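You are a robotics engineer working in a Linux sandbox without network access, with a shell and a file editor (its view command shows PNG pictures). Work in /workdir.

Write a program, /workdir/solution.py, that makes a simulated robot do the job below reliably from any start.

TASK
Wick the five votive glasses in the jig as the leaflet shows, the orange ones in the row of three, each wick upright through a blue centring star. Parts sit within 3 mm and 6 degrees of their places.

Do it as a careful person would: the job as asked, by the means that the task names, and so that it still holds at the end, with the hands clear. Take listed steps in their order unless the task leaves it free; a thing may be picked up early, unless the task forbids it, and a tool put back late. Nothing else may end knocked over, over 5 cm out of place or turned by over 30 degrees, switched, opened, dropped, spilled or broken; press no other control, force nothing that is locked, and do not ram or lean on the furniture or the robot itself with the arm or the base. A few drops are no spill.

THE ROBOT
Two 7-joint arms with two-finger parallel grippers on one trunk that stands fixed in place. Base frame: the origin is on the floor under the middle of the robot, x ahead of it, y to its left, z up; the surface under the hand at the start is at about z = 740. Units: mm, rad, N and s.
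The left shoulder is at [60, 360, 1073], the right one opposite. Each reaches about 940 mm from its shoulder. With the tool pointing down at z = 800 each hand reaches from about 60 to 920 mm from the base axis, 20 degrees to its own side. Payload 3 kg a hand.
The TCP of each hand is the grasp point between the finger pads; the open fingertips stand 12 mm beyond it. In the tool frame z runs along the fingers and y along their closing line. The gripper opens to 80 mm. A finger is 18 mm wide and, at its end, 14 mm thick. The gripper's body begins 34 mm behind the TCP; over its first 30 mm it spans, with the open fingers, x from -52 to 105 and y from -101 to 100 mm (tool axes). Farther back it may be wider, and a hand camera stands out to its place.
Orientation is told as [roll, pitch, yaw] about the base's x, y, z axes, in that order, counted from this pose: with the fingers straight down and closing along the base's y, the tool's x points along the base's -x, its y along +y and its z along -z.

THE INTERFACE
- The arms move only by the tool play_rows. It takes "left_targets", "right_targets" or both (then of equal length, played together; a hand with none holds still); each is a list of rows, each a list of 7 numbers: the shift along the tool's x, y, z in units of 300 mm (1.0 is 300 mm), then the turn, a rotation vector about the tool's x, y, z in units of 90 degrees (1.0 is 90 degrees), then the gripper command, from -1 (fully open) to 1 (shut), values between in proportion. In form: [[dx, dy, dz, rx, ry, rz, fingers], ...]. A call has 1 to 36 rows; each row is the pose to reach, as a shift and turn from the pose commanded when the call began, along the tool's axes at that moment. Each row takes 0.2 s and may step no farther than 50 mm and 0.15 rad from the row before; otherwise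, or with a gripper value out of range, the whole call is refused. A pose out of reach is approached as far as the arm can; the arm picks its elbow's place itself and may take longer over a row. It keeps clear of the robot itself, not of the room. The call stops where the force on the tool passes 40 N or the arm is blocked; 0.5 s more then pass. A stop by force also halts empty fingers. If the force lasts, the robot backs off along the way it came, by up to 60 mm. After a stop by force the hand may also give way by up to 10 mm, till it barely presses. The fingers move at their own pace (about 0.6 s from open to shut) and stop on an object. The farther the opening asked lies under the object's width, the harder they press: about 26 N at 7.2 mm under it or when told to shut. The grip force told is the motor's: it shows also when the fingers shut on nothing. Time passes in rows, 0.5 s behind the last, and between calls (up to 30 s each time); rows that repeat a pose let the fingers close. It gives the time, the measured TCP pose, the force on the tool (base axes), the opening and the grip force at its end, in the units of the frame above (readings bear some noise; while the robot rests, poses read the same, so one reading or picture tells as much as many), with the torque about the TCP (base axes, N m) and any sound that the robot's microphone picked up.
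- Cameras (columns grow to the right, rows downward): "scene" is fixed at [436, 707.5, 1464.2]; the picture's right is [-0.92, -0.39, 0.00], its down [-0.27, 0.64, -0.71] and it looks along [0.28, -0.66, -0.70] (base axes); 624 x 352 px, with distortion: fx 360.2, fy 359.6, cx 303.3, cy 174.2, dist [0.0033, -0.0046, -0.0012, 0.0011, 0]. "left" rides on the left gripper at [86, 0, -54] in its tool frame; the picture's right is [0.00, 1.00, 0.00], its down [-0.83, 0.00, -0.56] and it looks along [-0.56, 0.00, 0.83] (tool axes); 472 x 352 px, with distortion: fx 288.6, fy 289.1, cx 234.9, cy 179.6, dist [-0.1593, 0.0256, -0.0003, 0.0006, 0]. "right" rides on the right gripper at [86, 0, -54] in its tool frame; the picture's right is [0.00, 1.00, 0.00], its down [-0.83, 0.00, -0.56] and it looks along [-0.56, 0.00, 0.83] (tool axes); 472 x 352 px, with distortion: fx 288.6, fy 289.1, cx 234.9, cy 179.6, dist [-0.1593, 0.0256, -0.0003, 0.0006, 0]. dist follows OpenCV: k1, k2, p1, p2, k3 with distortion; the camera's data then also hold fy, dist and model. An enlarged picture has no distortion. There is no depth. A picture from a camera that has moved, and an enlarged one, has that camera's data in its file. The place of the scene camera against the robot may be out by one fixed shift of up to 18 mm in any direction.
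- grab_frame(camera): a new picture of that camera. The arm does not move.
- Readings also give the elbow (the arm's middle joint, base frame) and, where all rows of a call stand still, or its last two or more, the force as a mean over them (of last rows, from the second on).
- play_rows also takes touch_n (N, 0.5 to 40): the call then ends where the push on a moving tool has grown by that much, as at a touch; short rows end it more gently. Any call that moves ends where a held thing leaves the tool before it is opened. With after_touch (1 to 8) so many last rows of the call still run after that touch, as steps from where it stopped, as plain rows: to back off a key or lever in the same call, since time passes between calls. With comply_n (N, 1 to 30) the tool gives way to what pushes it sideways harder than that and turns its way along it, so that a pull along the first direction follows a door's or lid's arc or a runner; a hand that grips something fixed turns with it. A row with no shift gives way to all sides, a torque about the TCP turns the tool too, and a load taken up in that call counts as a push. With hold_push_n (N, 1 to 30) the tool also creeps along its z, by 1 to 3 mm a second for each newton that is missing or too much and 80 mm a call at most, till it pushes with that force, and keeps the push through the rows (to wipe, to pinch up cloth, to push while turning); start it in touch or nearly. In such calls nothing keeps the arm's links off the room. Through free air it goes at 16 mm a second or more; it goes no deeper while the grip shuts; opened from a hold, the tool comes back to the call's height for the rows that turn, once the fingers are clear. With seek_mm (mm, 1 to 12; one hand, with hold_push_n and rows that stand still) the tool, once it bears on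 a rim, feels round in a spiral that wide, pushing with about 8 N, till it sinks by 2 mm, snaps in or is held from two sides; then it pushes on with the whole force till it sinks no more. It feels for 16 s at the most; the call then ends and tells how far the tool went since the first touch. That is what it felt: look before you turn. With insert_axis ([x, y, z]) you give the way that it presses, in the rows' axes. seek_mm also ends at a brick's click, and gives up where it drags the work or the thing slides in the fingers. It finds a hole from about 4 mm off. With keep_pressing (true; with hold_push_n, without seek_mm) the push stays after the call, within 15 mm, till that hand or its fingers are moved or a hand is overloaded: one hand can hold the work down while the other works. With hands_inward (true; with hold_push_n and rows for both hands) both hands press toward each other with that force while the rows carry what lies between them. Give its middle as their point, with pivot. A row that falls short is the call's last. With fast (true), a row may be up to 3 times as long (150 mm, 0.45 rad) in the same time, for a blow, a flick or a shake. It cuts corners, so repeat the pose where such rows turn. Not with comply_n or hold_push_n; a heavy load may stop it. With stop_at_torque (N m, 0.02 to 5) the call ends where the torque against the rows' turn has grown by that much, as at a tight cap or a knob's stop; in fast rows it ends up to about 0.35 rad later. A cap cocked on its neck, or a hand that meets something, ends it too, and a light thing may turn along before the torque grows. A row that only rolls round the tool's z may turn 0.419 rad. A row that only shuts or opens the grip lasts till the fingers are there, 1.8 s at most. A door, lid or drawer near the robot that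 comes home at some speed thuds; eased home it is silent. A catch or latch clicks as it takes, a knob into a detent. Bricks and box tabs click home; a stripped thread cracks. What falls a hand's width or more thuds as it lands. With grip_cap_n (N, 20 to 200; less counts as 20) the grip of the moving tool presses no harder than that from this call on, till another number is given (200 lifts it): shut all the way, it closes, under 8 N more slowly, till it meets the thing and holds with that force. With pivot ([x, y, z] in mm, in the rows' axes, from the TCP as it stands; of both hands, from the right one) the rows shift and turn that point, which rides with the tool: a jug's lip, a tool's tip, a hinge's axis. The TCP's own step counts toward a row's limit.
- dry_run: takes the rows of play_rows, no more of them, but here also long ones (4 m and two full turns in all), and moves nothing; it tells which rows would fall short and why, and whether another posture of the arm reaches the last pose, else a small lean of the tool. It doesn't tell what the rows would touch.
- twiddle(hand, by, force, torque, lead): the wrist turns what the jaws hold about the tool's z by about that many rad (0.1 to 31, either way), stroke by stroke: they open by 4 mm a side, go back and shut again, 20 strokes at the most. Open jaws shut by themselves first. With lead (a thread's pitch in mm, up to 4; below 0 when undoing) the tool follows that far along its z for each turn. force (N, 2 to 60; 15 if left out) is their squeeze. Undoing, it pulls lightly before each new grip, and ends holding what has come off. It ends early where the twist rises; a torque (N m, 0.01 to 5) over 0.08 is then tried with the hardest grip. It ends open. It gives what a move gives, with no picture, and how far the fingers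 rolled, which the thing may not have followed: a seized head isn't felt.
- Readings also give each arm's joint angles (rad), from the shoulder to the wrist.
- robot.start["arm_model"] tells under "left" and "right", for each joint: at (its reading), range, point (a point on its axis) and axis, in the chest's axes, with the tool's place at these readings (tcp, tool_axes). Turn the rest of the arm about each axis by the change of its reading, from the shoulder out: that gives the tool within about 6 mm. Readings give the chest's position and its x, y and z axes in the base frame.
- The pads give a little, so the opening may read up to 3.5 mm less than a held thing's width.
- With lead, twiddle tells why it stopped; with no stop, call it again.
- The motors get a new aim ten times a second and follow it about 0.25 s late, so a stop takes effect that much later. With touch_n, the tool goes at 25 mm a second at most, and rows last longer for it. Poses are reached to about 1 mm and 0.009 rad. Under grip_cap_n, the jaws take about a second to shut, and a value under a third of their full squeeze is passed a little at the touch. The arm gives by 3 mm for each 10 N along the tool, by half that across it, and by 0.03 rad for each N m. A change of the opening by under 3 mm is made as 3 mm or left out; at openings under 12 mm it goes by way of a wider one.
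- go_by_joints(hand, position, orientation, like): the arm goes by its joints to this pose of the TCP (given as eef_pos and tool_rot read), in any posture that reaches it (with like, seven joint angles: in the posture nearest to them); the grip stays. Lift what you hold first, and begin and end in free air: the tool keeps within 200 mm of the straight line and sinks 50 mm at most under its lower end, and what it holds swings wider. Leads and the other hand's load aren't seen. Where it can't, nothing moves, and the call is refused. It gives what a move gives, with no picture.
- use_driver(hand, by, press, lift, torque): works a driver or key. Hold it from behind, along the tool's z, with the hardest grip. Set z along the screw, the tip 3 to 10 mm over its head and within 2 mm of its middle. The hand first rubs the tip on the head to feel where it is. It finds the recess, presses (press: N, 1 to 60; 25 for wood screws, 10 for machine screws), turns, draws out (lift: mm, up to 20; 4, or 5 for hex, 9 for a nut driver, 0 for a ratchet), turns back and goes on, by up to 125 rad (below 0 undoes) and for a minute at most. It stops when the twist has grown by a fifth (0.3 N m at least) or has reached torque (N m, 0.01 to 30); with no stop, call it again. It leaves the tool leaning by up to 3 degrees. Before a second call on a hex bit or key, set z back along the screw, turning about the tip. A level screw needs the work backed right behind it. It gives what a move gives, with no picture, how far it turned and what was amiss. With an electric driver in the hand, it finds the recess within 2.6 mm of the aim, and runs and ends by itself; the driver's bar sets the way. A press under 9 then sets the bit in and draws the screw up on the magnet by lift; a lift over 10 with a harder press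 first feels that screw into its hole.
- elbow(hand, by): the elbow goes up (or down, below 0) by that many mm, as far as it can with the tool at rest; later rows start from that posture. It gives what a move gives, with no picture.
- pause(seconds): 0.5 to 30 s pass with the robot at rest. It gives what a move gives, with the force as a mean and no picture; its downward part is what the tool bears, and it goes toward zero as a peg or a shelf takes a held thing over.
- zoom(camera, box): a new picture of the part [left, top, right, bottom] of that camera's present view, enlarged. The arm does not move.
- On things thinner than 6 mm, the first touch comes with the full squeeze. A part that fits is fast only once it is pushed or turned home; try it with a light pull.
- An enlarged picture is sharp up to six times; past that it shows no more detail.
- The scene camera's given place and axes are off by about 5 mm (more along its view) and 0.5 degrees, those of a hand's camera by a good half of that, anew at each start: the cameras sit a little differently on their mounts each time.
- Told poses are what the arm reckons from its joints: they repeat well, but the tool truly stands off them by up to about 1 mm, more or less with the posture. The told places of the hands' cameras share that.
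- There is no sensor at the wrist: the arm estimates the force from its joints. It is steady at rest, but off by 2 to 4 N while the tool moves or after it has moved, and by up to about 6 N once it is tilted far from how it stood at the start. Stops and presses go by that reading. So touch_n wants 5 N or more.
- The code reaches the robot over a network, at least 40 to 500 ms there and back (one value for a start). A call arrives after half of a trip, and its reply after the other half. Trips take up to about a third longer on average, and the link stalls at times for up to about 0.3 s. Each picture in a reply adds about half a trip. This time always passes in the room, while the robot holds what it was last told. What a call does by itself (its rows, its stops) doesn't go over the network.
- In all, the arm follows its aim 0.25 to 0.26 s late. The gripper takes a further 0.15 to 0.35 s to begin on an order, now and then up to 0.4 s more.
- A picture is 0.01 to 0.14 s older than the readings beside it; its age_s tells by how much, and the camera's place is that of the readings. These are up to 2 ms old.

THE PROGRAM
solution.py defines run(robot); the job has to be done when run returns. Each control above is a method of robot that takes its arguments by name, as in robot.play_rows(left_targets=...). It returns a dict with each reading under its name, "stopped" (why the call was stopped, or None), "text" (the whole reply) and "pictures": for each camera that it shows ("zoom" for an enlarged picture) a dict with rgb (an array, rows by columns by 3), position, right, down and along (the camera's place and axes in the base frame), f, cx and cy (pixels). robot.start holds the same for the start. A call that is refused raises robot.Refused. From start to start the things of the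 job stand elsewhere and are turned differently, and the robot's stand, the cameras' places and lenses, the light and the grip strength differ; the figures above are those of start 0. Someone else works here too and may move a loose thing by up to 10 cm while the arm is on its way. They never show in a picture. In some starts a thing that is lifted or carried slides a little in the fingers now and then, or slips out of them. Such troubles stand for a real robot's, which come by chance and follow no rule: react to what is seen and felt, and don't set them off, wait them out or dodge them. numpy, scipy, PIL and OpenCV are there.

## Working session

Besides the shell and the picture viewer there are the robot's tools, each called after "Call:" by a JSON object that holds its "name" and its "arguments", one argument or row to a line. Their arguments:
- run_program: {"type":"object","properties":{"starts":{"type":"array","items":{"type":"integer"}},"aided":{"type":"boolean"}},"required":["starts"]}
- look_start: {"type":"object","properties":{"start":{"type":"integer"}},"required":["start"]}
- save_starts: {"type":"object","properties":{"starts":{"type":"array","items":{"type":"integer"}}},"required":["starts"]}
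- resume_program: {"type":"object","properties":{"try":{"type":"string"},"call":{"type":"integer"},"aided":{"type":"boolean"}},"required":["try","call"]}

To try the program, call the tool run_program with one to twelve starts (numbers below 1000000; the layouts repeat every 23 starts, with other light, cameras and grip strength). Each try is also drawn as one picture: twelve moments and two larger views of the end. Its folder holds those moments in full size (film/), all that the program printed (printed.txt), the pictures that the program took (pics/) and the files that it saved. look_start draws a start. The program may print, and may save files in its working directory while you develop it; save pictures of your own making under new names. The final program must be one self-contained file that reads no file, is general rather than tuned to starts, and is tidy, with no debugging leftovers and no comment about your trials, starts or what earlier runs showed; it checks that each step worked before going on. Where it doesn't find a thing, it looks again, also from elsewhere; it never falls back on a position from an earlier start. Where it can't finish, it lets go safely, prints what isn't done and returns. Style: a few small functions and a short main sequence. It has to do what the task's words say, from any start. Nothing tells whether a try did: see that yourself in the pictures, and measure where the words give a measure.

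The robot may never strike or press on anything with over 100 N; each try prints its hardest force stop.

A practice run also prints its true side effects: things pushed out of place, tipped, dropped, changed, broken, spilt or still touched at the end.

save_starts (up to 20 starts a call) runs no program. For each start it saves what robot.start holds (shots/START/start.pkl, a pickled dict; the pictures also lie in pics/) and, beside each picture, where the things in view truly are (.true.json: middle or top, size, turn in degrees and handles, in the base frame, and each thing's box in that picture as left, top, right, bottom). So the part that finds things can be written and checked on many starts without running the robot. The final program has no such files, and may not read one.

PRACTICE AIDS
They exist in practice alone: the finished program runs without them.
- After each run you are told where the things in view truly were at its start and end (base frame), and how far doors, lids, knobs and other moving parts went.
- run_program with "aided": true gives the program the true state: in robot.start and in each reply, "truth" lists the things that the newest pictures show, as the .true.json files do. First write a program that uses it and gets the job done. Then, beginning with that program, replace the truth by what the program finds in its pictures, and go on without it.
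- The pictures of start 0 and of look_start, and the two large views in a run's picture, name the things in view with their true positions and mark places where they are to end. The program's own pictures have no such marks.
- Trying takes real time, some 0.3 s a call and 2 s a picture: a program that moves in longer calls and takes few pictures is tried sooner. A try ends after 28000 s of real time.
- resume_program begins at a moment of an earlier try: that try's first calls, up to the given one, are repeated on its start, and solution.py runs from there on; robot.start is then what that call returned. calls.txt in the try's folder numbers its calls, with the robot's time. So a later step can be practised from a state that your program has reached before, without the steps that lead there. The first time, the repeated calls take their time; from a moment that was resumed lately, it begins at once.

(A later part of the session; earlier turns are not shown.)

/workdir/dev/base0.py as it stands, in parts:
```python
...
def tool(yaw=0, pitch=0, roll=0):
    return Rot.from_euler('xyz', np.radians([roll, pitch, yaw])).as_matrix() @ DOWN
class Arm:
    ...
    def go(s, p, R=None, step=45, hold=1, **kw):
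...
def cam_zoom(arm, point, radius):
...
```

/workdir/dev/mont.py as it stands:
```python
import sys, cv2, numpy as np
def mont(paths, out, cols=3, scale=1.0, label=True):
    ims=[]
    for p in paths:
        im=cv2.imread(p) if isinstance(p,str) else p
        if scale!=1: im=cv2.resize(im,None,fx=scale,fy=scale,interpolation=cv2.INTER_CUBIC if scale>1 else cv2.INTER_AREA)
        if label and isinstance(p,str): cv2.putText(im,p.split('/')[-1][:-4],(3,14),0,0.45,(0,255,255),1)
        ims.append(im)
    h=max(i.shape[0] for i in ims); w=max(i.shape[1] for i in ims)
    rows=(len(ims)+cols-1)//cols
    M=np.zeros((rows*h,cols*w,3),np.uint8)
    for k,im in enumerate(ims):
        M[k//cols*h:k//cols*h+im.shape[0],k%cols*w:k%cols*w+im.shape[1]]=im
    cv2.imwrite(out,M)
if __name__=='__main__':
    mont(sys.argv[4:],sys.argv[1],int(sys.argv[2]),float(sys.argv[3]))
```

Call:
{"name": "run_program", "arguments": {
  "starts": [0],
  "aided": true
}}

```text
start 0: the program ran to its end; ended at 36 s after 32 calls; force stops 0; side effects: vt star4 is still touched; picture: runs/004_start0/film.png
truly, at the start (base frame, mm): wicking jig middle [704.0, 87.0, 755.0], turned -178.0 degrees; votive glass middle [852.0, 193.0, 777.0], turned 133.0 degrees; votive wick middle [858.0, -133.0, 792.0], turned 90.0 degrees; wick centring star middle [759.0, -95.0, 758.0], turned 26.0 degrees; votive glass middle [852.0, 423.0, 784.0], turned -162.0 degrees; votive wick middle [858.0, -179.0, 792.0], turned 90.0 degrees; wick centring star middle [773.0, -225.0, 765.0], turned -90.0 degrees; votive glass middle [741.0, 241.0, 784.0], turned 93.0 degrees; votive wick middle [858.0, -225.0, 792.0], turned 90.0 degrees; wick centring star middle [704.0, -248.0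, 764.0], turned 105.0 degrees; votive glass middle [729.0, 397.0, 784.0], turned 180.0 degrees; votive wick middle [858.0, -271.0, 792.0], turned 90.0 degrees; wick centring star middle [678.0, -142.0, 764.0], turned 126.0 degrees; votive glass middle [543.0, 387.0, 765.0], turned 87.0 degrees; votive wick middle [858.0, -317.0, 792.0], turned 90.0 degrees; wick centring star middle [590.0, -122.0, 750.0], turned -1.0 degrees
truly, at the end (base frame, mm): wicking jig middle [704.0, 87.0, 755.0], turned -178.0 degrees; votive glass middle [852.0, 193.0, 777.0], turned 133.0 degrees; votive wick middle [858.0, -133.0, 792.0], turned 90.0 degrees; wick centring star middle [759.0, -95.0, 758.0], turned 26.0 degrees; votive glass middle [852.0, 423.0, 784.0], turned -162.0 degrees; votive wick middle [858.0, -179.0, 792.0], turned 90.0 degrees; wick centring star middle [773.0, -225.0, 765.0], turned -90.0 degrees; votive glass middle [741.0, 241.0, 784.0], turned 93.0 degrees; votive wick middle [858.0, -225.0, 792.0], turned 90.0 degrees; wick centring star middle [704.0, -248.0, 764.0], turned 105.0 degrees; votive glass middle [729.0, 397.0, 784.0], turned 180.0 degrees; votive wick middle [858.0, -271.0, 792.0], turned 90.0 degrees; wick centring star middle [678.0, -142.0, 764.0], turned 126.0 degrees; votive glass middle [543.0, 387.0, 765.0], turned 87.0 degrees; votive wick middle [858.0, -317.0, 792.0], turned 90.0 degrees; wick centring star middle [520.0, -35.0, 1099.0], turned 0.0 degrees
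-0.5  0.2] [0.0037 0.0013 0.0043] F [-0.2, -0.4, -0.3] w 80.2 0.1 None [] t 5.5 q [0.255, -0.063, -0.209, 2.435, 1.056, 1.049, -2.213]
right go [ 520 -100 1000] err [ 0.4  0.4 -0.3] [0. 0. 0.] F [-0.1, -0.8, -1.0] w 80.2 0.1 None [] t 7.5 q [0.202, 0.03, 0.312, 2.229, -0.012, 0.885, 0.524]
right go [ 520. -100. 1000.] err [ 0.4  0.  -0.2] [0. 0. 0.] F [-0.1, -0.9, -1.0] w 0.0 18.4 None [] t 9.1 q [0.202, 0.03, 0.312, 2.229, -0.012, 0.883, 0.524]
right go [ 520 -100 1000] err [ 0.  -0.1 -0.1] [-0.002  -0.004  -0.0032] F [-0.6, 0.0, -1.3] w 0.0 17.7 None [] t 15.2 q [1.977, 0.642, -1.585, 2.185, 0.737, 1.096, 1.573]
right go [ 520. -100. 1000.] err [-0.1 -0.1 -0.1] [-0.002  -0.003  -0.0022] F [-0.5, 0.0, -1.3] w 30.0 0.0 None [] t 16.8 q [1.977, 0.642, -1.585, 2.185, 0.735, 1.096, 1.571]
right go [ 520. -100. 1000.] err [-0.1 -0.1 -0.1] [-0.002  -0.003  -0.0022] F [-0.6, 0.0, -1.3] w 80.2 0.1 None [] t 18.6 q [1.977, 0.642, -1.585, 2.185, 0.735, 1.096, 1.571]
right go [ 520 -100 1000] err [0.1 0.1 0. ] [ 0.0014 -0.0014  0.0004] F [-0.5, 0.4, -0.3] w 80.2 0.0 None [] t 20.7 q [1.981, 0.464, -1.543, 2.203, 0.56, 1.002, 0.901]
right go [ 520. -100. 1000.] err [0.1 0.1 0. ] [ 0.0014 -0.0014 -0.0016] F [-0.5, 0.4, -0.3] w 39.9 0.1 None [] t 22.0 q [1.981, 0.464, -1.543, 2.203, 0.56, 1.002, 0.902]
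right go [ 590 -122  820] err [ 0.1 -0.2 -0.1] [0.003 0.    0.002] F [-1.3, -0.5, -1.3] w 39.9 0.0 None [] t 24.0 q [1.223, 0.707, -0.805, 2.049, 0.791, 0.723, -0.094]
right go [ 590.  -122.   765.5] err [ 0.2 -0.2 -0.4] [0.003 0.    0.   ] F [-0.4, 0.3, 0.5] w 39.9 0.1 None [] t 27.0 q [1.136, 0.806, -0.691, 2.007, 0.871, 0.649, -0.141]
right go [ 590.  -122.   765.5] err [ 0.2 -0.2 -0.2] [0.003 0.    0.   ] F [-0.4, 0.4, 0.7] w 16.7 25.6 None [] t 28.3 q [1.136, 0.806, -0.691, 2.009, 0.871, 0.649, -0.141]
right go [ 590 -122  900] err [-0.2 -0.4 -0.4] [0.003 0.    0.   ] F [0.3, 0.6, -2.0] w 16.7 26.1 None [] t 29.9 q [1.344, 0.56, -0.963, 2.072, 0.635, 0.833, 0.0]
right go [ 520  -50 1100] err [-0.3  0.  -0.5] [0.003 0.    0.   ] F [-0.4, 1.4, -1.2] w 16.7 26.2 None [] t 31.8 q [2.149, 0.106, -1.593, 1.993, 0.119, 1.152, 0.506]
right go [ 520  -50 1100] err [ 0.8 -0.2  0.8] [-0.0004 -0.002  -0.002 ] F [-1.5, 2.3, -0.4] w 16.7 26.0 None [] t 34.0 q [2.468, 0.237, -2.103, 2.241, 1.155, 1.045, -0.26]
right go [ 520  -50 1100] err [ 0.  -0.5  0.3] [ 0.0005 -0.     -0.001 ] F [-2.1, 2.7, 1.0] w 16.7 25.6 None [] t 35.6 q [2.433, 0.176, -2.131, 2.311, 1.494, 1.175, -0.543]
```

```bash
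cd /workdir; d=$(ls -d runs/* | tail -1); cut -c1-150 $d/printed.txt | head -14;  python3 dev/mont.py pics/m.png 4 1.0 $(ls $d/pics/*.png | grep -v /000_)
```

```text
left go [ 600  350 1000] err [0.  0.6 0.3] [0.    0.002 0.   ] F [-0.4, -0.6, 1.2] w 80.2 0.0 None [] t 2.1 q [0.136, 0.059, -0.12, 2.189, 0.009, 0.89
left go [ 520  220 1000] err [-0.4 -0.5  0.2] [0.0037 0.0013 0.0043] F [-0.2, -0.4, -0.3] w 80.2 0.1 None [] t 5.5 q [0.255, -0.063, -0.209, 2.435, 1.
right go [ 520 -100 1000] err [ 0.4  0.4 -0.3] [0. 0. 0.] F [-0.1, -0.8, -1.0] w 80.2 0.1 None [] t 7.5 q [0.202, 0.03, 0.312, 2.229, -0.012, 0.885, 0
right go [ 520. -100. 1000.] err [ 0.4  0.  -0.2] [0. 0. 0.] F [-0.1, -0.9, -1.0] w 0.0 18.4 None [] t 9.1 q [0.202, 0.03, 0.312, 2.229, -0.012, 0.883
right go [ 520 -100 1000] err [ 0.  -0.1 -0.1] [-0.002  -0.004  -0.0032] F [-0.6, 0.0, -1.3] w 0.0 17.7 None [] t 15.2 q [1.977, 0.642, -1.585, 2.185,
right go [ 520. -100. 1000.] err [-0.1 -0.1 -0.1] [-0.002  -0.003  -0.0022] F [-0.5, 0.0, -1.3] w 30.0 0.0 None [] t 16.8 q [1.977, 0.642, -1.585, 2.1
right go [ 520. -100. 1000.] err [-0.1 -0.1 -0.1] [-0.002  -0.003  -0.0022] F [-0.6, 0.0, -1.3] w 80.2 0.1 None [] t 18.6 q [1.977, 0.642, -1.585, 2.1
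right go [ 520 -100 1000] err [0.1 0.1 0. ] [ 0.0014 -0.0014  0.0004] F [-0.5, 0.4, -0.3] w 80.2 0.0 None [] t 20.7 q [1.981, 0.464, -1.543, 2.203, 0.
right go [ 520. -100. 1000.] err [0.1 0.1 0. ] [ 0.0014 -0.0014 -0.0016] F [-0.5, 0.4, -0.3] w 39.9 0.1 None [] t 22.0 q [1.981, 0.464, -1.543, 2.203,
right go [ 590 -122  820] err [ 0.1 -0.2 -0.1] [0.003 0.    0.002] F [-1.3, -0.5, -1.3] w 39.9 0.0 None [] t 24.0 q [1.223, 0.707, -0.805, 2.049, 0.79
right go [ 590.  -122.   765.5] err [ 0.2 -0.2 -0.4] [0.003 0.    0.   ] F [-0.4, 0.3, 0.5] w 39.9 0.1 None [] t 27.0 q [1.136, 0.806, -0.691, 2.007, 
right go [ 590.  -122.   765.5] err [ 0.2 -0.2 -0.2] [0.003 0.    0.   ] F [-0.4, 0.4, 0.7] w 16.7 25.6 None [] t 28.3 q [1.136, 0.806, -0.691, 2.009,
right go [ 590 -122  900] err [-0.2 -0.4 -0.4] [0.003 0.    0.   ] F [0.3, 0.6, -2.0] w 16.7 26.1 None [] t 29.9 q [1.344, 0.56, -0.963, 2.072, 0.635,
right go [ 520  -50 1100] err [-0.3  0.  -0.5] [0.003 0.    0.   ] F [-0.4, 1.4, -1.2] w 16.7 26.2 None [] t 31.8 q [2.149, 0.106, -1.593, 1.993, 0.11
```

View /workdir/pics/m.png

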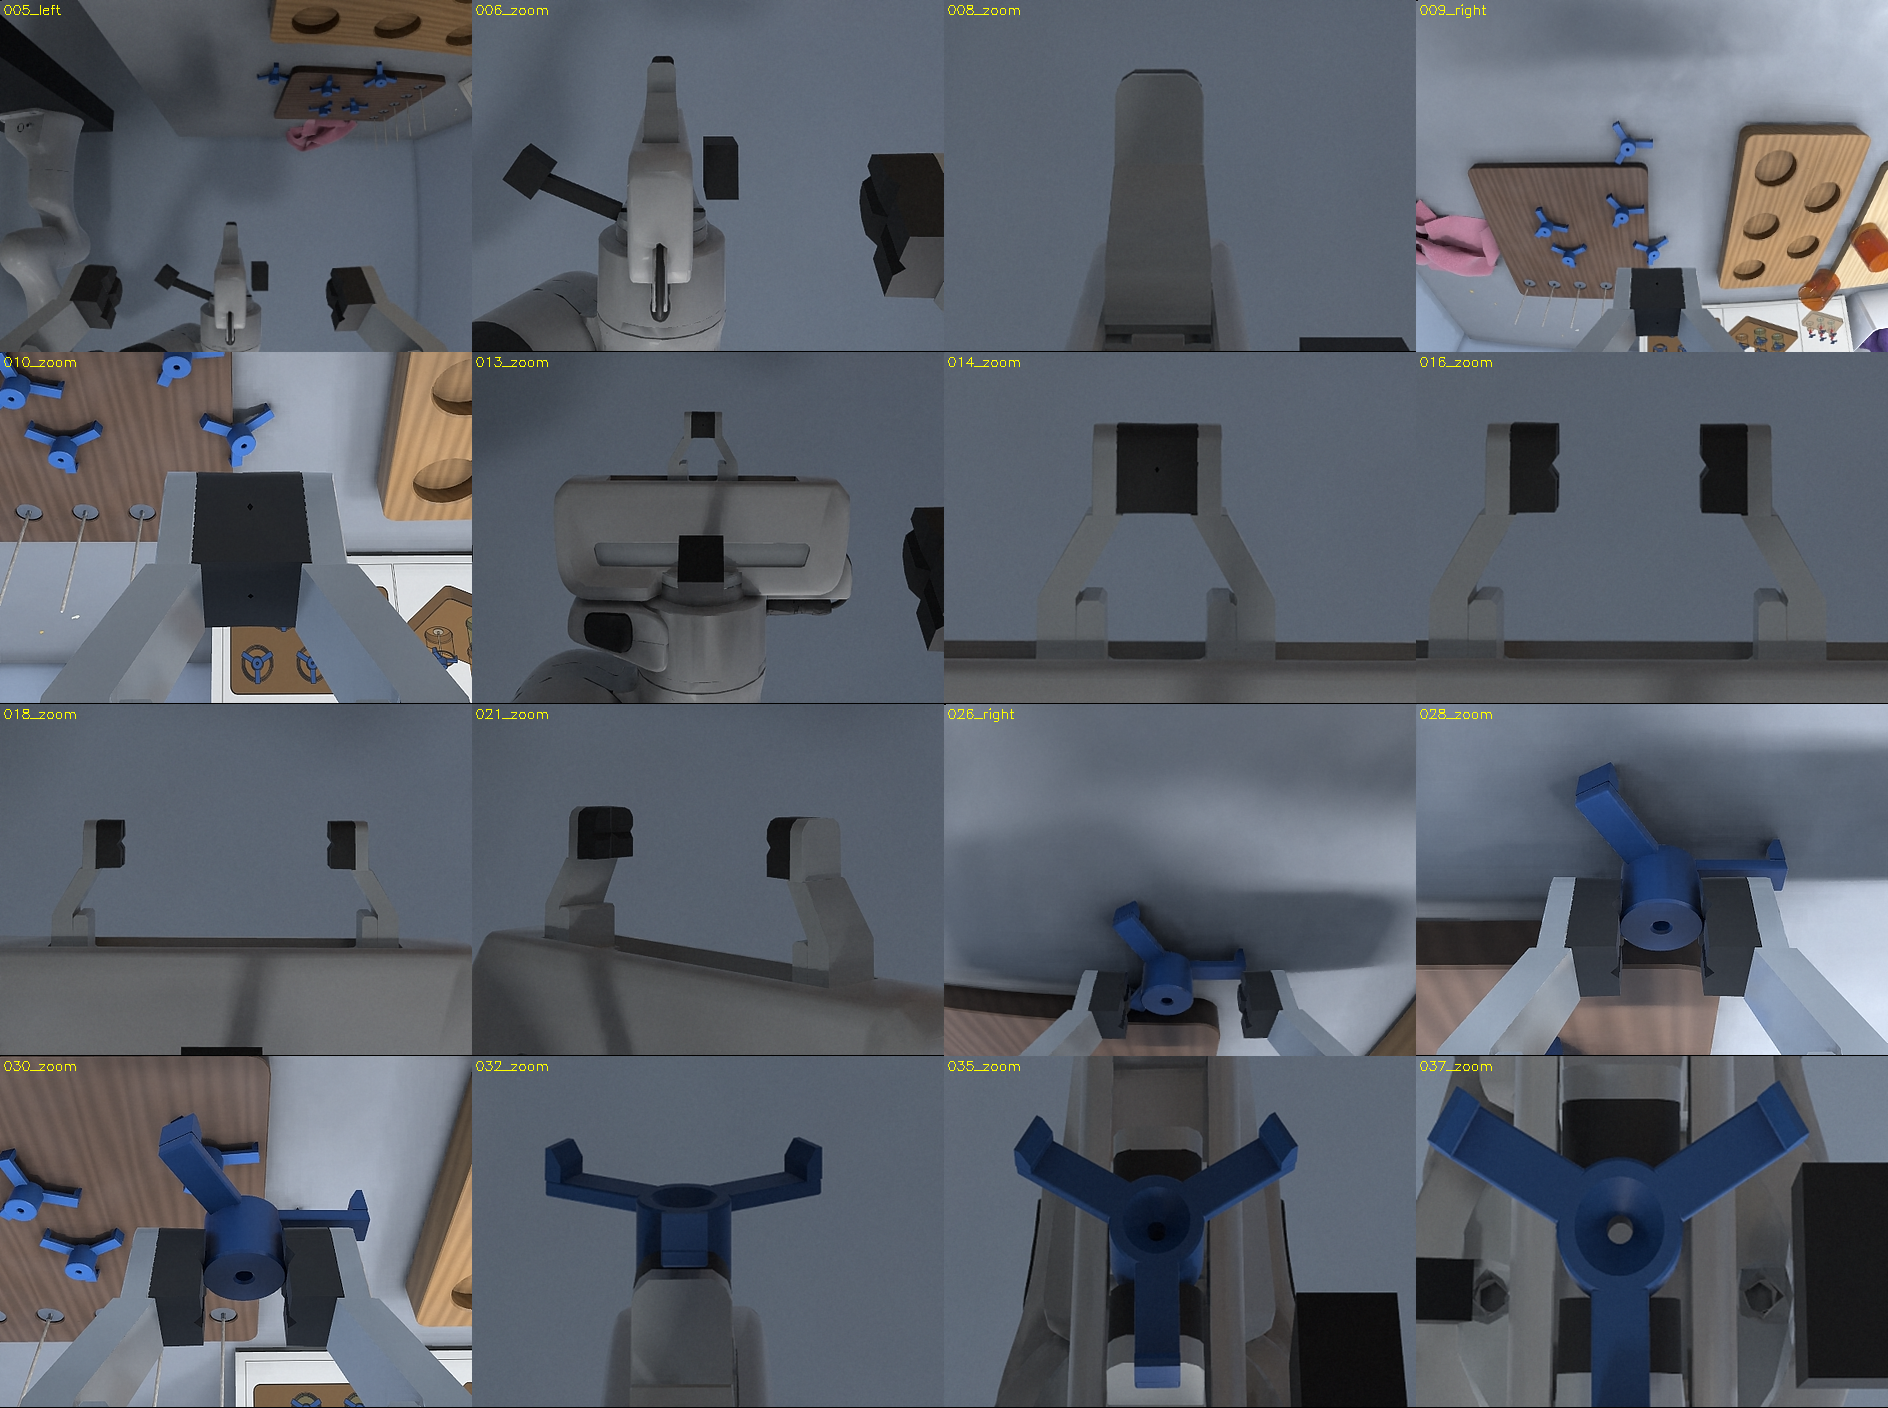

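```bash
cd /workdir; cat > dev/meas.py <<'EOF'
import json, numpy as np
def ray(js,u,v):
    c=json.load(open(js)); d=np.array(c['along'])+np.array(c['right'])*(u-c['cx'])/c['f']+np.array(c['down'])*(v-c['cy'])/c['f']
    return np.array(c['position']),d
def hit(js,u,v,axis,val):
    o,d=ray(js,u,v); return o+d*(val-o[axis])/d[axis]
EOF
python3 - <<'EOF'
import sys; sys.path.insert(0,'dev')
from meas import *
P='runs/004_start0/pics/'
print('006')
for n,u,v,y in [('tip',191,57,-50),('cam lo',58,143,-90),('cam out',31,178,-90),('cam in',85,165,-90),('cam back',58,198,-90),('box lo-in',232,137,-80),('box lo-out',266,142,-80),('box hi-out',266,198,-80),('palm',156,150,-10),('palm',220,150,-10),('wrist',127,250,-100),('wrist',251,250,-100)]:
    print(n,(hit(P+'006_zoom.json',u,v,1,y)-[520.4,-99.6,999.7]).round(1))
print('014')
for n,u,v,y in [('tip',213,72,-93),('tipL',149,74,-93),('tipR',277,74,-93),('groove',213,117,-100),('padend',213,161,-91),('kneeL',149,163,-91),('rootL',93,245,-90),('rootR',331,245,-90),('palm',213,307,-85)]:
    print(n,(hit(P+'014_zoom.json',u,v,1,y)-[520,-100.1,999.9]).round(1))
print('013')
for n,u,v,y in [('palmL',95,127,-85),('palmR',365,128,-85),('L',83,150,-85),('R',379,150,-85),('camL',207,184,-10),('camR',252,184,-10),('pilot',97,270,-100)]:
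    print(n,(hit(P+'013_zoom.json',u,v,1,y)-[520,-100.1,999.9]).round(1))
EOF
cat dev/base0.py > solution.py; cat >> solution.py <<'EOF'
def run(robot):
    L, R = Arm(robot, 'left'), Arm(robot, 'right')
    T = {}
    def note(r):
        for t in r.get('truth', []):
            T[(t['name'], tuple(t['centre']))] = t
    note(robot.start)
    L.go([680, 400, 1080], tool(0, 22))
    note(robot.grab_frame(camera='left'))
    L.go([600, 250, 1080], tool(0, 10))
    note(robot.grab_frame(camera='left'))
    for (n, c), t in list(T.items()):
        if n != 'votive glass': continue
        c = np.array(c)
        yaw = np.degrees(np.arctan2(c[1] - 360, c[0] - 60)) * 0.7
        for dy in (0, -70):
            Rt = tool(yaw + dy, 0)
            cam = c - Rt @ [-.562, 0, .827] * 260
            L.go(cam - Rt @ [86, 0, -54], Rt)
            cam_zoom(L, c, 55)
        L.go(L.cp + [0, 0, 10], tool(yaw))
    jig = [t for t in T.values() if t['name'] == 'wicking jig'][0]
    for yaw, pitch in ((0, 10), (-70, 10), (-160, 10)):
        Rt = tool(yaw, pitch)
        cam = np.array(jig['centre']) - Rt @ [-.562, 0, .827] * 320
        L.go(cam - Rt @ [86, 0, -54], Rt)
        robot.grab_frame(camera='left')
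        cam_zoom(L, jig['centre'], 130)
    pickle.dump(list(T.values()), open('truth.pkl', 'wb'))
EOF
```

```text
006
tip [ -5.8  49.6 -12.7]
cam lo [-97.8   9.6  47.6]
cam out [-115.8    9.6   70.9]
cam in [-79.    9.6  62.3]
cam back [-97.    9.6  84.2]
box lo-in [21.3 19.6 41.9]
box lo-out [44.1 19.6 45.2]
box hi-out [43.6 19.6 81.6]
palm [-24.6  89.6  36.2]
palm [10.7 89.6 36.3]
wrist [-50.8  -0.4 121.8]
wrist [ 35.   -0.4 121.9]
014
tip [-7.1  7.1 -9.5]
tipL [-20.2   7.1  -9.1]
tipR [ 6.1  7.1 -9.1]
groove [-7.2  0.1  0.1]
padend [-7.   9.1  8.3]
kneeL [-20.    9.1   8.7]
rootL [-31.2  10.1  24.9]
rootR [16.8 10.1 24.9]
palm [-6.9 15.1 36.3]
013
palmL [-98.8  15.1  35. ]
palmR [83.6 15.1 35.9]
L [-106.5   15.1   50.1]
R [92.7 15.1 50.4]
camL [-18.7  90.1  53.3]
camR [ 5.8 90.1 53.3]
pilot [-9.880e+01  1.000e-01  1.332e+02]
```

Call:
{"name": "run_program", "arguments": {
  "starts": [0,3,6,13],
  "aided": true
}}

```text
start 0: the program ran to its end; ended at 51 s after 38 calls; force stops 0; side effects: none; picture: runs/005_start0/film.png
truly, at the start (base frame, mm): wicking jig middle [704.0, 87.0, 755.0], turned -178.0 degrees; votive glass middle [852.0, 193.0, 777.0], turned 133.0 degrees; votive wick middle [858.0, -133.0, 792.0], turned 90.0 degrees; wick centring star middle [759.0, -95.0, 758.0], turned 26.0 degrees; votive glass middle [852.0, 423.0, 784.0], turned -162.0 degrees; votive wick middle [858.0, -179.0, 792.0], turned 90.0 degrees; wick centring star middle [773.0, -225.0, 765.0], turned -90.0 degrees; votive glass middle [741.0, 241.0, 784.0], turned 93.0 degrees; votive wick middle [858.0, -225.0, 792.0], turned 90.0 degrees; wick centring star middle [704.0, -248.0, 764.0], turned 105.0 degrees; votive glass middle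 [729.0, 397.0, 784.0], turned 180.0 degrees; votive wick middle [858.0, -271.0, 792.0], turned 90.0 degrees; wick centring star middle [678.0, -142.0, 764.0], turned 126.0 degrees; votive glass middle [543.0, 387.0, 765.0], turned 87.0 degrees; votive wick middle [858.0, -317.0, 792.0], turned 90.0 degrees; wick centring star middle [590.0, -122.0, 750.0], turned -1.0 degrees
truly, at the end (base frame, mm): wicking jig middle [704.0, 87.0, 755.0], turned -178.0 degrees; votive glass middle [852.0, 193.0, 777.0], turned 133.0 degrees; votive wick middle [858.0, -133.0, 792.0], turned 90.0 degrees; wick centring star middle [759.0, -95.0, 758.0], turned 26.0 degrees; votive glass middle [852.0, 423.0, 784.0], turned -162.0 degrees; votive wick middle [858.0, -179.0, 792.0], turned 90.0 degrees; wick centring star middle [773.0, -225.0, 765.0], turned -90.0 degrees; votive glass middle [741.0, 241.0, 784.0], turned 93.0 degrees; votive wick middle [858.0, -225.0, 792.0], turned 90.0 degrees; wick centring star middle [704.0, -248.0, 764.0], turned 105.0 degrees; votive glass middle [729.0, 397.0, 784.0], turned 180.0 degrees; votive wick middle [858.0, -271.0, 792.0], turned 90.0 degrees; wick centring star middle [678.0, -142.0, 764.0], turned 126.0 degrees; votive glass middle [543.0, 387.0, 765.0], turned 87.0 degrees; votive wick middle [858.0, -317.0, 792.0], turned 90.0 degrees; wick centring star middle [590.0, -122.0, 750.0], turned -1.0 degrees
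6, 1.349, 0.042, 1.084, -0.045]
left go [828.3 478.3 945. ] err [-0.53  0.43  0.28] [0.0029 0.0034 0.0002] F [1.9, 0.5, 1.2] w 80.2 0.0 None [] t 16.7 q [-0.227, 0.913, 0.133, 1.002, -0.113, 1.237, -1.274]
left go [828.3 478.3 955. ] err [-0.53  0.53  0.18] [-0.002  -0.0001  0.0034] F [2.1, -0.1, 1.0] w 80.2 0.1 None [] t 19.5 q [-0.124, 0.899, -0.052, 0.993, 0.045, 1.25, -0.112]
left go [681.3 248.3 945. ] err [-0.62 -0.26  0.38] [0.0015 0.0039 0.0021] F [0.1, 0.3, -0.1] w 80.2 0.1 None [] t 21.6 q [0.141, 0.387, 0.04, 1.876, -0.021, 0.881, 0.073]
left go [727.4 299.6 945. ] err [-0.61 -0.06  0.18] [ 0.0019  0.0005 -0.0012] F [1.1, -0.9, -0.4] w 80.2 0.1 None [] t 24.4 q [-0.084, 0.504, 0.202, 1.703, -0.122, 0.948, -1.18]
left go [727.4 299.6 955. ] err [-0.11  0.44  0.38] [ 0.001  -0.0001  0.0021] F [0.7, 0.0, 0.6] w 80.2 0.0 None [] t 27.1 q [0.082, 0.483, 0.009, 1.698, -0.007, 0.96, -0.023]
left go [668.9 394.7 945. ] err [-0.42  0.22 -0.12] [-0.0022  0.0039 -0.0007] F [0.7, -0.3, 0.3] w 80.2 0.1 None [] t 28.5 q [-0.007, 0.33, -0.052, 1.967, 0.024, 0.85, -0.035]
left go [706.3 452.7 945. ] err [ 0.03  0.84 -0.12] [-0.0008  0.0019  0.0001] F [0.9, -0.5, 1.4] w 80.2 0.1 None [] t 31.2 q [-0.232, 0.45, 0.099, 1.78, -0.054, 0.916, -1.293]
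left go [706.3 452.7 955. ] err [-0.07 -0.46  0.68] [ 0.      0.     -0.0007] F [1.5, -0.4, 0.4] w 80.2 0.0 None [] t 34.0 q [-0.066, 0.435, -0.084, 1.777, 0.044, 0.934, -0.129]
left go [482.9 384.7 926. ] err [-0.63  0.25 -0.22] [ 0.002   0.0001 -0.0011] F [0.5, 0.5, 1.6] w 80.2 0.2 None [] t 36.0 q [-0.003, -0.12, -0.056, 2.639, -0.014, 0.623, -0.01]
left go [520.2 442.6 926. ] err [-0.15  0.45  0.48] [-0.0056  0.0031 -0.0014] F [1.3, -0.3, 0.4] w 80.2 0.0 None [] t 38.8 q [-0.01, -0.002, -0.169, 2.492, 0.005, 0.654, -1.367]
left go [520.2 442.6 936. ] err [-0.65 -0.35  0.38] [ 0.0002 -0.004  -0.0011] F [1.0, -1.8, 0.1] w 80.2 0.0 None [] t 41.6 q [-0.023, -0.026, -0.154, 2.492, -0.005, 0.674, -0.134]
left go [648.2  87.  978.7] err [-1.06 -0.3   0.06] [ 0.003   0.0025 -0.0005] F [-0.8, -1.3, 1.3] w 80.2 0.1 None [] t 44.2 q [0.356, 0.483, 0.072, 1.604, 0.038, 1.218, 0.407]
left go [684.9 139.5 978.7] err [ 0.4   0.03 -0.04] [ 0.      0.0042 -0.0006] F [1.4, -1.7, 0.9] w 80.2 0.0 None [] t 47.1 q [0.225, 0.511, 0.18, 1.576, -0.232, 1.194, -0.735]
left go [756.5 106.1 978.7] err [ 0.23 -0.2  -0.34] [0.0016 0.0043 0.001 ] F [0.5, -0.1, -0.8] w 80.2 0.1 None [] t 50.6 q [0.061, 0.663, 0.412, 1.429, -0.436, 1.002, -2.194]

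start 3: the program ran to its end; ended at 51 s after 38 calls; force stops 0; side effects: none; picture: runs/005_start3/film.png
truly, at the start (base frame, mm): wicking jig middle [662.0, 83.0, 755.0], turned 1.0 degrees; votive glass middle [690.0, 305.0, 784.0], turned -36.0 degrees; votive wick middle [758.0, -83.0, 792.0], turned 90.0 degrees; wick centring star middle [674.0, -100.0, 764.0], turned -90.0 degrees; votive glass middle [622.0, 584.0, 765.0], turned 5.0 degrees; votive wick middle [758.0, -129.0, 792.0], turned 90.0 degrees; wick centring star middle [674.0, -175.0, 765.0], turned -90.0 degrees; votive glass middle [608.0, 225.0, 765.0], turned -174.0 degrees; votive wick middle [758.0, -175.0, 792.0], turned 90.0 degrees; wick centring star middle [674.0, -250.0, 764.0], turned -90.0 degrees; votive glass middle [603.0, 446.0, 784.0], turned -24.0 degrees; votive wick middle [758.0, -221.0, 792.0], turned 90.0 degrees; wick centring star middle [584.0, -135.0, 764.0], turned -90.0 degrees; votive glass middle [496.0, 428.0, 777.0], turned -8.0 degrees; votive wick middle [758.0, -267.0, 792.0], turned 90.0 degrees; wick centring star middle [593.0, -231.0, 764.0], turned -136.0 degrees
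truly, at the end (base frame, mm): wicking jig middle [662.0, 83.0, 755.0], turned 1.0 degrees; votive glass middle [690.0, 305.0, 784.0], turned -36.0 degrees; votive wick middle [758.0, -83.0, 792.0], turned 90.0 degrees; wick centring star middle [674.0, -100.0, 764.0], turned -90.0 degrees; votive glass middle [622.0, 584.0, 765.0], turned 5.0 degrees; votive wick middle [758.0, -129.0, 792.0], turned 90.0 degrees; wick centring star middle [674.0, -175.0, 765.0], turned -90.0 degrees; votive glass middle [608.0, 225.0, 765.0], turned -174.0 degrees; votive wick middle [758.0, -175.0, 792.0], turned 90.0 degrees; wick centring star middle [674.0, -250.0, 764.0], turned -90.0 degrees; votive glass middle [603.0, 446.0, 784.0], turned -24.0 degrees; votive wick middle [758.0, -221.0, 792.0], turned 90.0 degrees; wick centring star middle [584.0, -135.0, 764.0], turned -90.0 degrees; votive glass middle [496.0, 428.0, 777.0], turned -8.0 degrees; votive wick middle [758.0, -267.0, 792.0], turned 90.0 degrees; wick centring star middle [593.0, -231.0, 764.0], turned -136.0 degrees
 [-0.147, 0.199, -0.246, 2.229, 0.072, 0.719, -0.173]
left go [587.3 633.1 926. ] err [-0.23  0.78  0.08] [-0.005   0.0001 -0.0018] F [-0.5, 0.7, 1.3] w 80.0 0.0 None [] t 16.2 q [-0.368, 0.319, -0.115, 2.04, 0.058, 0.787, -1.477]
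left go [587.3 633.1 936. ] err [ 0.27 -0.22  0.48] [-0.0014 -0.0025  0.0035] F [-0.9, 0.8, 1.1] w 80.0 0.1 None [] t 18.9 q [-0.209, 0.311, -0.278, 2.039, 0.12, 0.806, -0.29]
left go [548.7 235.1 926. ] err [-0.14 -0.12  0.58] [0.0003 0.002  0.0001] F [-0.3, 0.9, 2.8] w 80.0 0.1 None [] t 21.5 q [0.202, 0.091, 0.047, 2.37, -0.007, 0.682, 0.087]
left go [597.2 284.1 926. ] err [-0.44  0.05  0.28] [ 0.0025 -0.0026 -0.0002] F [0.9, 1.0, 1.4] w 80.0 0.2 None [] t 24.2 q [0.049, 0.185, 0.093, 2.241, -0.03, 0.714, -1.23]
left go [597.2 284.1 936. ] err [-0.54  0.05 -0.02] [ 0.0026 -0.0025  0.0051] F [-0.3, -0.4, 1.2] w 80.0 0.1 None [] t 26.9 q [0.154, 0.168, -0.012, 2.234, -0.002, 0.738, -0.023]
left go [543.2 439.4 945. ] err [-0.64 -0.    0.28] [-0.002  -0.0002  0.003 ] F [0.1, 1.6, 1.5] w 80.0 0.1 None [] t 28.7 q [-0.005, 0.014, -0.159, 2.412, 0.007, 0.716, -0.056]
left go [576.4 499.9 945. ] err [0.04 0.2  0.28] [-0.0018  0.0036  0.0018] F [0.6, 0.1, 1.3] w 80.0 0.0 None [] t 31.4 q [-0.113, 0.136, -0.152, 2.25, 0.031, 0.759, -1.398]
left go [576.4 499.9 955. ] err [0.14 0.2  0.48] [0.002  0.0002 0.    ] F [0.2, 0.5, 1.7] w 80.0 0.1 None [] t 34.1 q [-0.04, 0.119, -0.227, 2.246, 0.035, 0.78, -0.18]
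left go [436.2 421.5 938. ] err [-0.03  0.5  -0.02] [ 0.0022 -0.0018 -0.0003] F [0.5, 0.8, 1.8] w 80.0 0.0 None [] t 35.7 q [0.052, -0.281, -0.23, 2.761, -0.106, 0.656, 0.023]
left go [469.5 481.9 938. ] err [-0.25  0.36  0.28] [0.0018 0.0009 0.0014] F [0.3, 0.5, 2.4] w 80.0 0.1 None [] t 38.4 q [0.168, -0.155, -0.469, 2.616, -0.115, 0.667, -1.316]
left go [469.5 481.9 948. ] err [0.25 0.26 0.38] [ 0.0022 -0.0018 -0.0003] F [-0.3, 0.8, 1.3] w 80.0 0.1 None [] t 41.1 q [0.038, -0.171, -0.335, 2.611, -0.091, 0.693, -0.115]
left go [606.2  83.  978.7] err [ 0.14 -0.1   0.26] [ 0.     -0.0005  0.002 ] F [-0.1, 0.9, 2.3] w 80.0 0.0 None [] t 44.1 q [0.398, 0.37, 0.058, 1.78, 0.061, 1.148, 0.426]
left go [642.9 135.5 978.7] err [ 0.6   0.33 -0.24] [-0.0005 -0.0002 -0.0023] F [0.1, 1.2, 2.1] w 80.0 0.0 None [] t 47.0 q [0.307, 0.387, 0.105, 1.763, -0.187, 1.121, -0.724]
left go [714.5 102.1 978.7] err [ 0.03  0.7  -0.54] [ 0.0024 -0.0007 -0.0031] F [1.7, 1.4, 2.6] w 80.0 0.1 None [] t 50.5 q [0.12, 0.52, 0.328, 1.642, -0.361, 0.902, -2.187]

start 6: the program ran to its end; ended at 53 s after 38 calls; force stops 0; side effects: none; picture: runs/005_start6/film.png
truly, at the start (base frame, mm): wicking jig middle [698.0, 136.0, 755.0], turned 9.0 degrees; votive glass middle [802.0, 329.0, 784.0], turned -139.0 degrees; votive wick middle [807.0, -68.0, 792.0], turned 90.0 degrees; wick centring star middle [745.0, -64.0, 765.0], turned -179.0 degrees; votive glass middle [832.0, 450.0, 784.0], turned -159.0 degrees; votive wick middle [807.0, -114.0, 792.0], turned 90.0 degrees; wick centring star middle [687.0, -161.0, 765.0], turned 180.0 degrees; votive glass middle [714.0, 333.0, 784.0], turned 25.0 degrees; votive wick middle [807.0, -160.0, 792.0], turned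 90.0 degrees; wick centring star middle [723.0, -235.0, 764.0], turned -90.0 degrees; votive glass middle [677.0, 591.0, 765.0], turned 177.0 degrees; votive wick middle [807.0, -206.0, 792.0], turned 90.0 degrees; wick centring star middle [554.0, -40.0, 755.0], turned 70.0 degrees; votive glass middle [506.0, 327.0, 765.0], turned 95.0 degrees; votive wick middle [807.0, -252.0, 792.0], turned 90.0 degrees; wick centring star middle [630.0, -235.0, 764.0], turned -111.0 degrees
truly, at the end (base frame, mm): wicking jig middle [698.0, 136.0, 755.0], turned 9.0 degrees; votive glass middle [802.0, 329.0, 784.0], turned -139.0 degrees; votive wick middle [807.0, -68.0, 792.0], turned 90.0 degrees; wick centring star middle [745.0, -64.0, 765.0], turned -179.0 degrees; votive glass middle [832.0, 450.0, 784.0], turned -159.0 degrees; votive wick middle [807.0, -114.0, 792.0], turned 90.0 degrees; wick centring star middle [687.0, -161.0, 765.0], turned 180.0 degrees; votive glass middle [714.0, 333.0, 784.0], turned 25.0 degrees; votive wick middle [807.0, -160.0, 792.0], turned 90.0 degrees; wick centring star middle [723.0, -235.0, 764.0], turned -90.0 degrees; votive glass middle [677.0, 591.0, 765.0], turned 177.0 degrees; votive wick middle [807.0, -206.0, 792.0], turned 90.0 degrees; wick centring star middle [554.0, -40.0, 755.0], turned 70.0 degrees; votive glass middle [506.0, 327.0, 765.0], turned 95.0 degrees; votive wick middle [807.0, -252.0, 792.0], turned 90.0 degrees; wick centring star middle [630.0, -235.0, 764.0], turned -111.0 degrees
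0.028, 1.454, 0.021, 1.04, -0.051]
left go [806.9 504.6 945. ] err [-0.12  0.66 -0.82] [ 0.0027 -0.001   0.0025] F [0.4, 0.1, 0.3] w 80.0 0.0 None [] t 15.9 q [-0.293, 0.827, 0.161, 1.157, -0.129, 1.166, -1.272]
left go [806.9 504.6 955. ] err [ 0.28 -0.24 -0.42] [-0.0007 -0.0041 -0.0012] F [1.0, 0.7, 1.4] w 80.0 0.1 None [] t 18.8 q [-0.168, 0.812, -0.037, 1.15, 0.031, 1.178, -0.126]
left go [653.9 334.7 945. ] err [-0.21 -0.24 -0.32] [-0.0041 -0.0039  0.0009] F [0.8, 0.4, 1.8] w 80.0 0.1 None [] t 20.9 q [0.012, 0.286, 0.031, 2.035, -0.007, 0.817, 0.019]
left go [695.1 390.1 945. ] err [-0.48  0.54 -0.32] [-0.0006  0.0019  0.0016] F [-0.4, 0.0, 0.8] w 80.0 0.0 None [] t 23.8 q [-0.199, 0.405, 0.166, 1.859, -0.084, 0.887, -1.244]
left go [695.1 390.1 955. ] err [-0.08  0.34 -0.12] [-0.0031 -0.0039 -0.0011] F [-0.4, 0.9, -0.6] w 80.0 0.0 None [] t 26.7 q [-0.038, 0.384, -0.01, 1.857, 0.01, 0.899, -0.086]
left go [618.8 576.1 926. ] err [-0.16 -0.08 -0.12] [ 0.      0.     -0.0008] F [0.8, -0.2, 1.5] w 80.0 0.1 None [] t 28.7 q [-0.23, 0.333, -0.143, 2.023, 0.065, 0.789, -0.162]
left go [643.1 640.6 926. ] err [-0.66  0.08 -0.62] [-0.0011  0.0016  0.002 ] F [0.4, -0.5, 1.2] w 80.0 0.1 None [] t 31.6 q [-0.469, 0.457, 0.023, 1.822, -0.012, 0.862, -1.41]
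left go [643.1 640.6 936. ] err [ 0.04  0.38 -0.72] [ 0.0053 -0.0007  0.0002] F [0.9, 1.1, 0.9] w 80.0 0.1 None [] t 34.5 q [-0.291, 0.449, -0.173, 1.817, 0.093, 0.88, -0.255]
left go [446.  330.1 926. ] err [-0.46 -0.01 -0.32] [-0.0041 -0.0018  0.0027] F [1.4, -0.3, 1.1] w 80.0 0.0 None [] t 37.1 q [0.017, -0.225, 0.063, 2.754, 0.03, 0.611, 0.007]
left go [488.4 384.5 926. ] err [ 0.12 -0.08 -0.52] [-0.0048 -0.0015  0.0024] F [-0.5, 0.1, 1.0] w 80.0 0.1 None [] t 40.0 q [0.08, -0.105, -0.141, 2.62, -0.017, 0.623, -1.316]
left go [488.4 384.5 936. ] err [-0.38 -0.08 -0.02] [ 0.0018 -0.0031  0.0007] F [1.2, -0.5, -0.3] w 80.0 0.1 None [] t 43.0 q [-0.007, -0.131, -0.051, 2.618, -0.014, 0.651, -0.096]
left go [642.2 136.  978.7] err [ 0.04  0.   -0.44] [-0.002  -0.0015  0.0023] F [0.3, 0.7, 1.5] w 80.0 0.1 None [] t 45.4 q [0.227, 0.41, 0.143, 1.724, 0.007, 1.173, 0.36]
left go [678.9 188.5 978.7] err [0.1  0.13 0.16] [0.0004 0.0033 0.0043] F [1.2, -1.3, 1.5] w 80.0 0.2 None [] t 48.5 q [0.103, 0.443, 0.236, 1.688, -0.258, 1.148, -0.773]
left go [750.5 155.1 978.7] err [-0.27  0.3   0.26] [ 0.0024 -0.0007 -0.0031] F [0.1, 0.5, 1.4] w 80.0 0.2 None [] t 52.2 q [-0.065, 0.592, 0.461, 1.564, -0.45, 0.941, -2.236]

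start 13: the program ran to its end; ended at 55 s after 38 calls; force stops 0; side effects: none; picture: runs/005_start13/film.png
truly, at the start (base frame, mm): wicking jig middle [629.0, 144.0, 755.0], turned 7.0 degrees; votive glass middle [683.0, 366.0, 784.0], turned 128.0 degrees; votive wick middle [758.0, -83.0, 792.0], turned 90.0 degrees; wick centring star middle [608.0, -62.0, 762.0], turned 92.0 degrees; votive glass middle [612.0, 592.0, 765.0], turned -3.0 degrees; votive wick middle [758.0, -129.0, 792.0], turned 90.0 degrees; wick centring star middle [687.0, -134.0, 765.0], turned -160.0 degrees; votive glass middle [783.0, 430.0, 784.0], turned 92.0 degrees; votive wick middle [758.0, -175.0, 792.0], turned 90.0 degrees; wick centring star middle [674.0, -250.0, 764.0], turned -90.0 degrees; votive glass middle [683.0, 546.0, 777.0], turned -4.0 degrees; votive wick middle [758.0, -221.0, 792.0], turned 90.0 degrees; wick centring star middle [469.0, -42.0, 750.0], turned -40.0 degrees; votive glass middle [471.0, 326.0, 770.0], turned -179.0 degrees; votive wick middle [758.0, -267.0, 792.0], turned 90.0 degrees; wick centring star middle [577.0, -192.0, 764.0], turned 106.0 degrees
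truly, at the end (base frame, mm): wicking jig middle [629.0, 144.0, 755.0], turned 7.0 degrees; votive glass middle [683.0, 366.0, 784.0], turned 128.0 degrees; votive wick middle [758.0, -83.0, 792.0], turned 90.0 degrees; wick centring star middle [608.0, -62.0, 762.0], turned 92.0 degrees; votive glass middle [612.0, 592.0, 765.0], turned -3.0 degrees; votive wick middle [758.0, -129.0, 792.0], turned 90.0 degrees; wick centring star middle [687.0, -134.0, 765.0], turned -160.0 degrees; votive glass middle [783.0, 430.0, 784.0], turned 92.0 degrees; votive wick middle [758.0, -175.0, 792.0], turned 90.0 degrees; wick centring star middle [674.0, -250.0, 764.0], turned -90.0 degrees; votive glass middle [683.0, 546.0, 777.0], turned -4.0 degrees; votive wick middle [758.0, -221.0, 792.0], turned 90.0 degrees; wick centring star middle [469.0, -42.0, 750.0], turned -40.0 degrees; votive glass middle [471.0, 326.0, 770.0], turned -179.0 degrees; votive wick middle [758.0, -267.0, 792.0], turned 90.0 degrees; wick centring star middle [577.0, -192.0, 764.0], turned 106.0 degrees
84, 2.251, 0.079, 0.712, -0.187]
left go [576.7 640.7 926. ] err [-0.2  -0.36  0.08] [0.0004 0.0028 0.0012] F [-0.9, -0.7, 0.4] w 80.1 0.0 None [] t 17.3 q [-0.344, 0.305, -0.159, 2.065, 0.065, 0.778, -1.484]
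left go [576.7 640.7 936. ] err [-0.6   0.14  0.28] [ 0.0037  0.0052 -0.0015] F [-0.3, -1.3, -0.6] w 80.1 0.0 None [] t 20.3 q [-0.192, 0.298, -0.316, 2.059, 0.12, 0.803, -0.302]
left go [723.  425.9 945. ] err [-0.12 -0.04  0.18] [-0.0003  0.004   0.0004] F [0.4, -0.6, 0.0] w 80.1 0.1 None [] t 22.6 q [0.066, 0.494, -0.19, 1.719, 0.112, 0.942, -0.099]
left go [758.7 485.  945. ] err [-0.07 -0.18 -0.32] [0.0015 0.004  0.0002] F [-0.2, -1.3, -0.3] w 80.1 0.1 None [] t 25.6 q [-0.182, 0.625, 0.007, 1.492, -0.007, 1.03, -1.326]
left go [758.7 485.  955. ] err [-0.67 -0.28 -0.02] [ 0.0022 -0.0029 -0.0016] F [-0.2, 0.0, -0.6] w 80.1 0.1 None [] t 28.6 q [-0.026, 0.614, -0.19, 1.497, 0.126, 1.038, -0.18]
left go [624.1 533.9 938. ] err [-0.52  0.03  0.48] [ 0.0008 -0.0039 -0.0021] F [-0.3, -0.1, -1.1] w 80.1 0.0 None [] t 30.5 q [-0.051, 0.295, -0.258, 2.054, 0.103, 0.803, -0.169]
left go [651.5 597.2 938. ] err [0.13 0.61 0.28] [ 0.0008  0.0064 -0.0004] F [-0.6, -0.6, -0.3] w 80.1 0.0 None [] t 33.5 q [-0.257, 0.419, -0.136, 1.852, 0.068, 0.881, -1.445]
left go [651.5 597.2 948. ] err [-0.17  0.11 -0.02] [0.     0.     0.0029] F [-0.2, -0.8, -0.4] w 80.1 0.0 None [] t 36.5 q [-0.096, 0.417, -0.312, 1.85, 0.159, 0.899, -0.278]
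left go [411.  329.5 931. ] err [-0.28  0.03 -0.32] [-0.002   0.0001  0.0038] F [-0.5, 0.8, -0.3] w 80.1 0.0 None [] t 39.2 q [0.169, -0.349, -0.094, 2.854, -0.051, 0.635, 0.068]
left go [453.7 383.6 931. ] err [ 0.17 -0.09 -0.12] [ 0.0013  0.0025 -0.0015] F [-0.6, -1.2, 0.4] w 80.1 0.1 None [] t 42.2 q [0.3, -0.229, -0.38, 2.721, -0.141, 0.639, -1.237]
left go [453.7 383.6 941. ] err [0.47 0.21 0.58] [0.     0.     0.0058] F [0.9, -0.3, -3.0] w 80.1 0.1 None [] t 45.2 q [0.129, -0.246, -0.201, 2.717, -0.079, 0.667, -0.056]
left go [573.2 144.  978.7] err [-0.36  0.2  -0.34] [0.002  0.0055 0.0016] F [0.6, -0.1, 0.1] w 80.1 0.1 None [] t 47.5 q [0.342, 0.216, 0.04, 2.005, 0.065, 1.087, 0.347]
left go [609.9 196.5 978.7] err [ 0.2  -0.17  0.16] [ 0.0058  0.     -0.0006] F [-0.8, 0.2, -0.2] w 80.1 0.2 None [] t 50.8 q [0.237, 0.237, 0.094, 1.986, -0.19, 1.04, -0.785]
left go [681.5 163.1 978.7] err [ 0.33  0.5  -0.34] [0.0041 0.0031 0.0014] F [-0.6, -0.4, 1.1] w 80.1 0.1 None [] t 54.7 q [0.11, 0.354, 0.234, 1.885, -0.271, 0.796, -2.29]
```

```bash
cd /workdir; ls runs; for d in $(ls -d runs/* | tail -4); do ls $d; python3 dev/mont.py pics/m_$(basename $d).png 5 0.8 $(ls $d/pics/*.png | grep -v /000_); done; ls pics
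```

```text
002_start0
003_start0
004_start0
005_start0
005_start13
005_start3
005_start6
calls.txt
film
film.png
pics
printed.txt
solution.py
truth.pkl
calls.txt
film
film.png
pics
printed.txt
solution.py
truth.pkl
calls.txt
film
film.png
pics
printed.txt
solution.py
truth.pkl
calls.txt
film
film.png
pics
printed.txt
solution.py
truth.pkl
m.png
m1.png
m2.png
m_005_start0.png
m_005_start13.png
m_005_start3.png
m_005_start6.png
sc0.png
sc1.png
```

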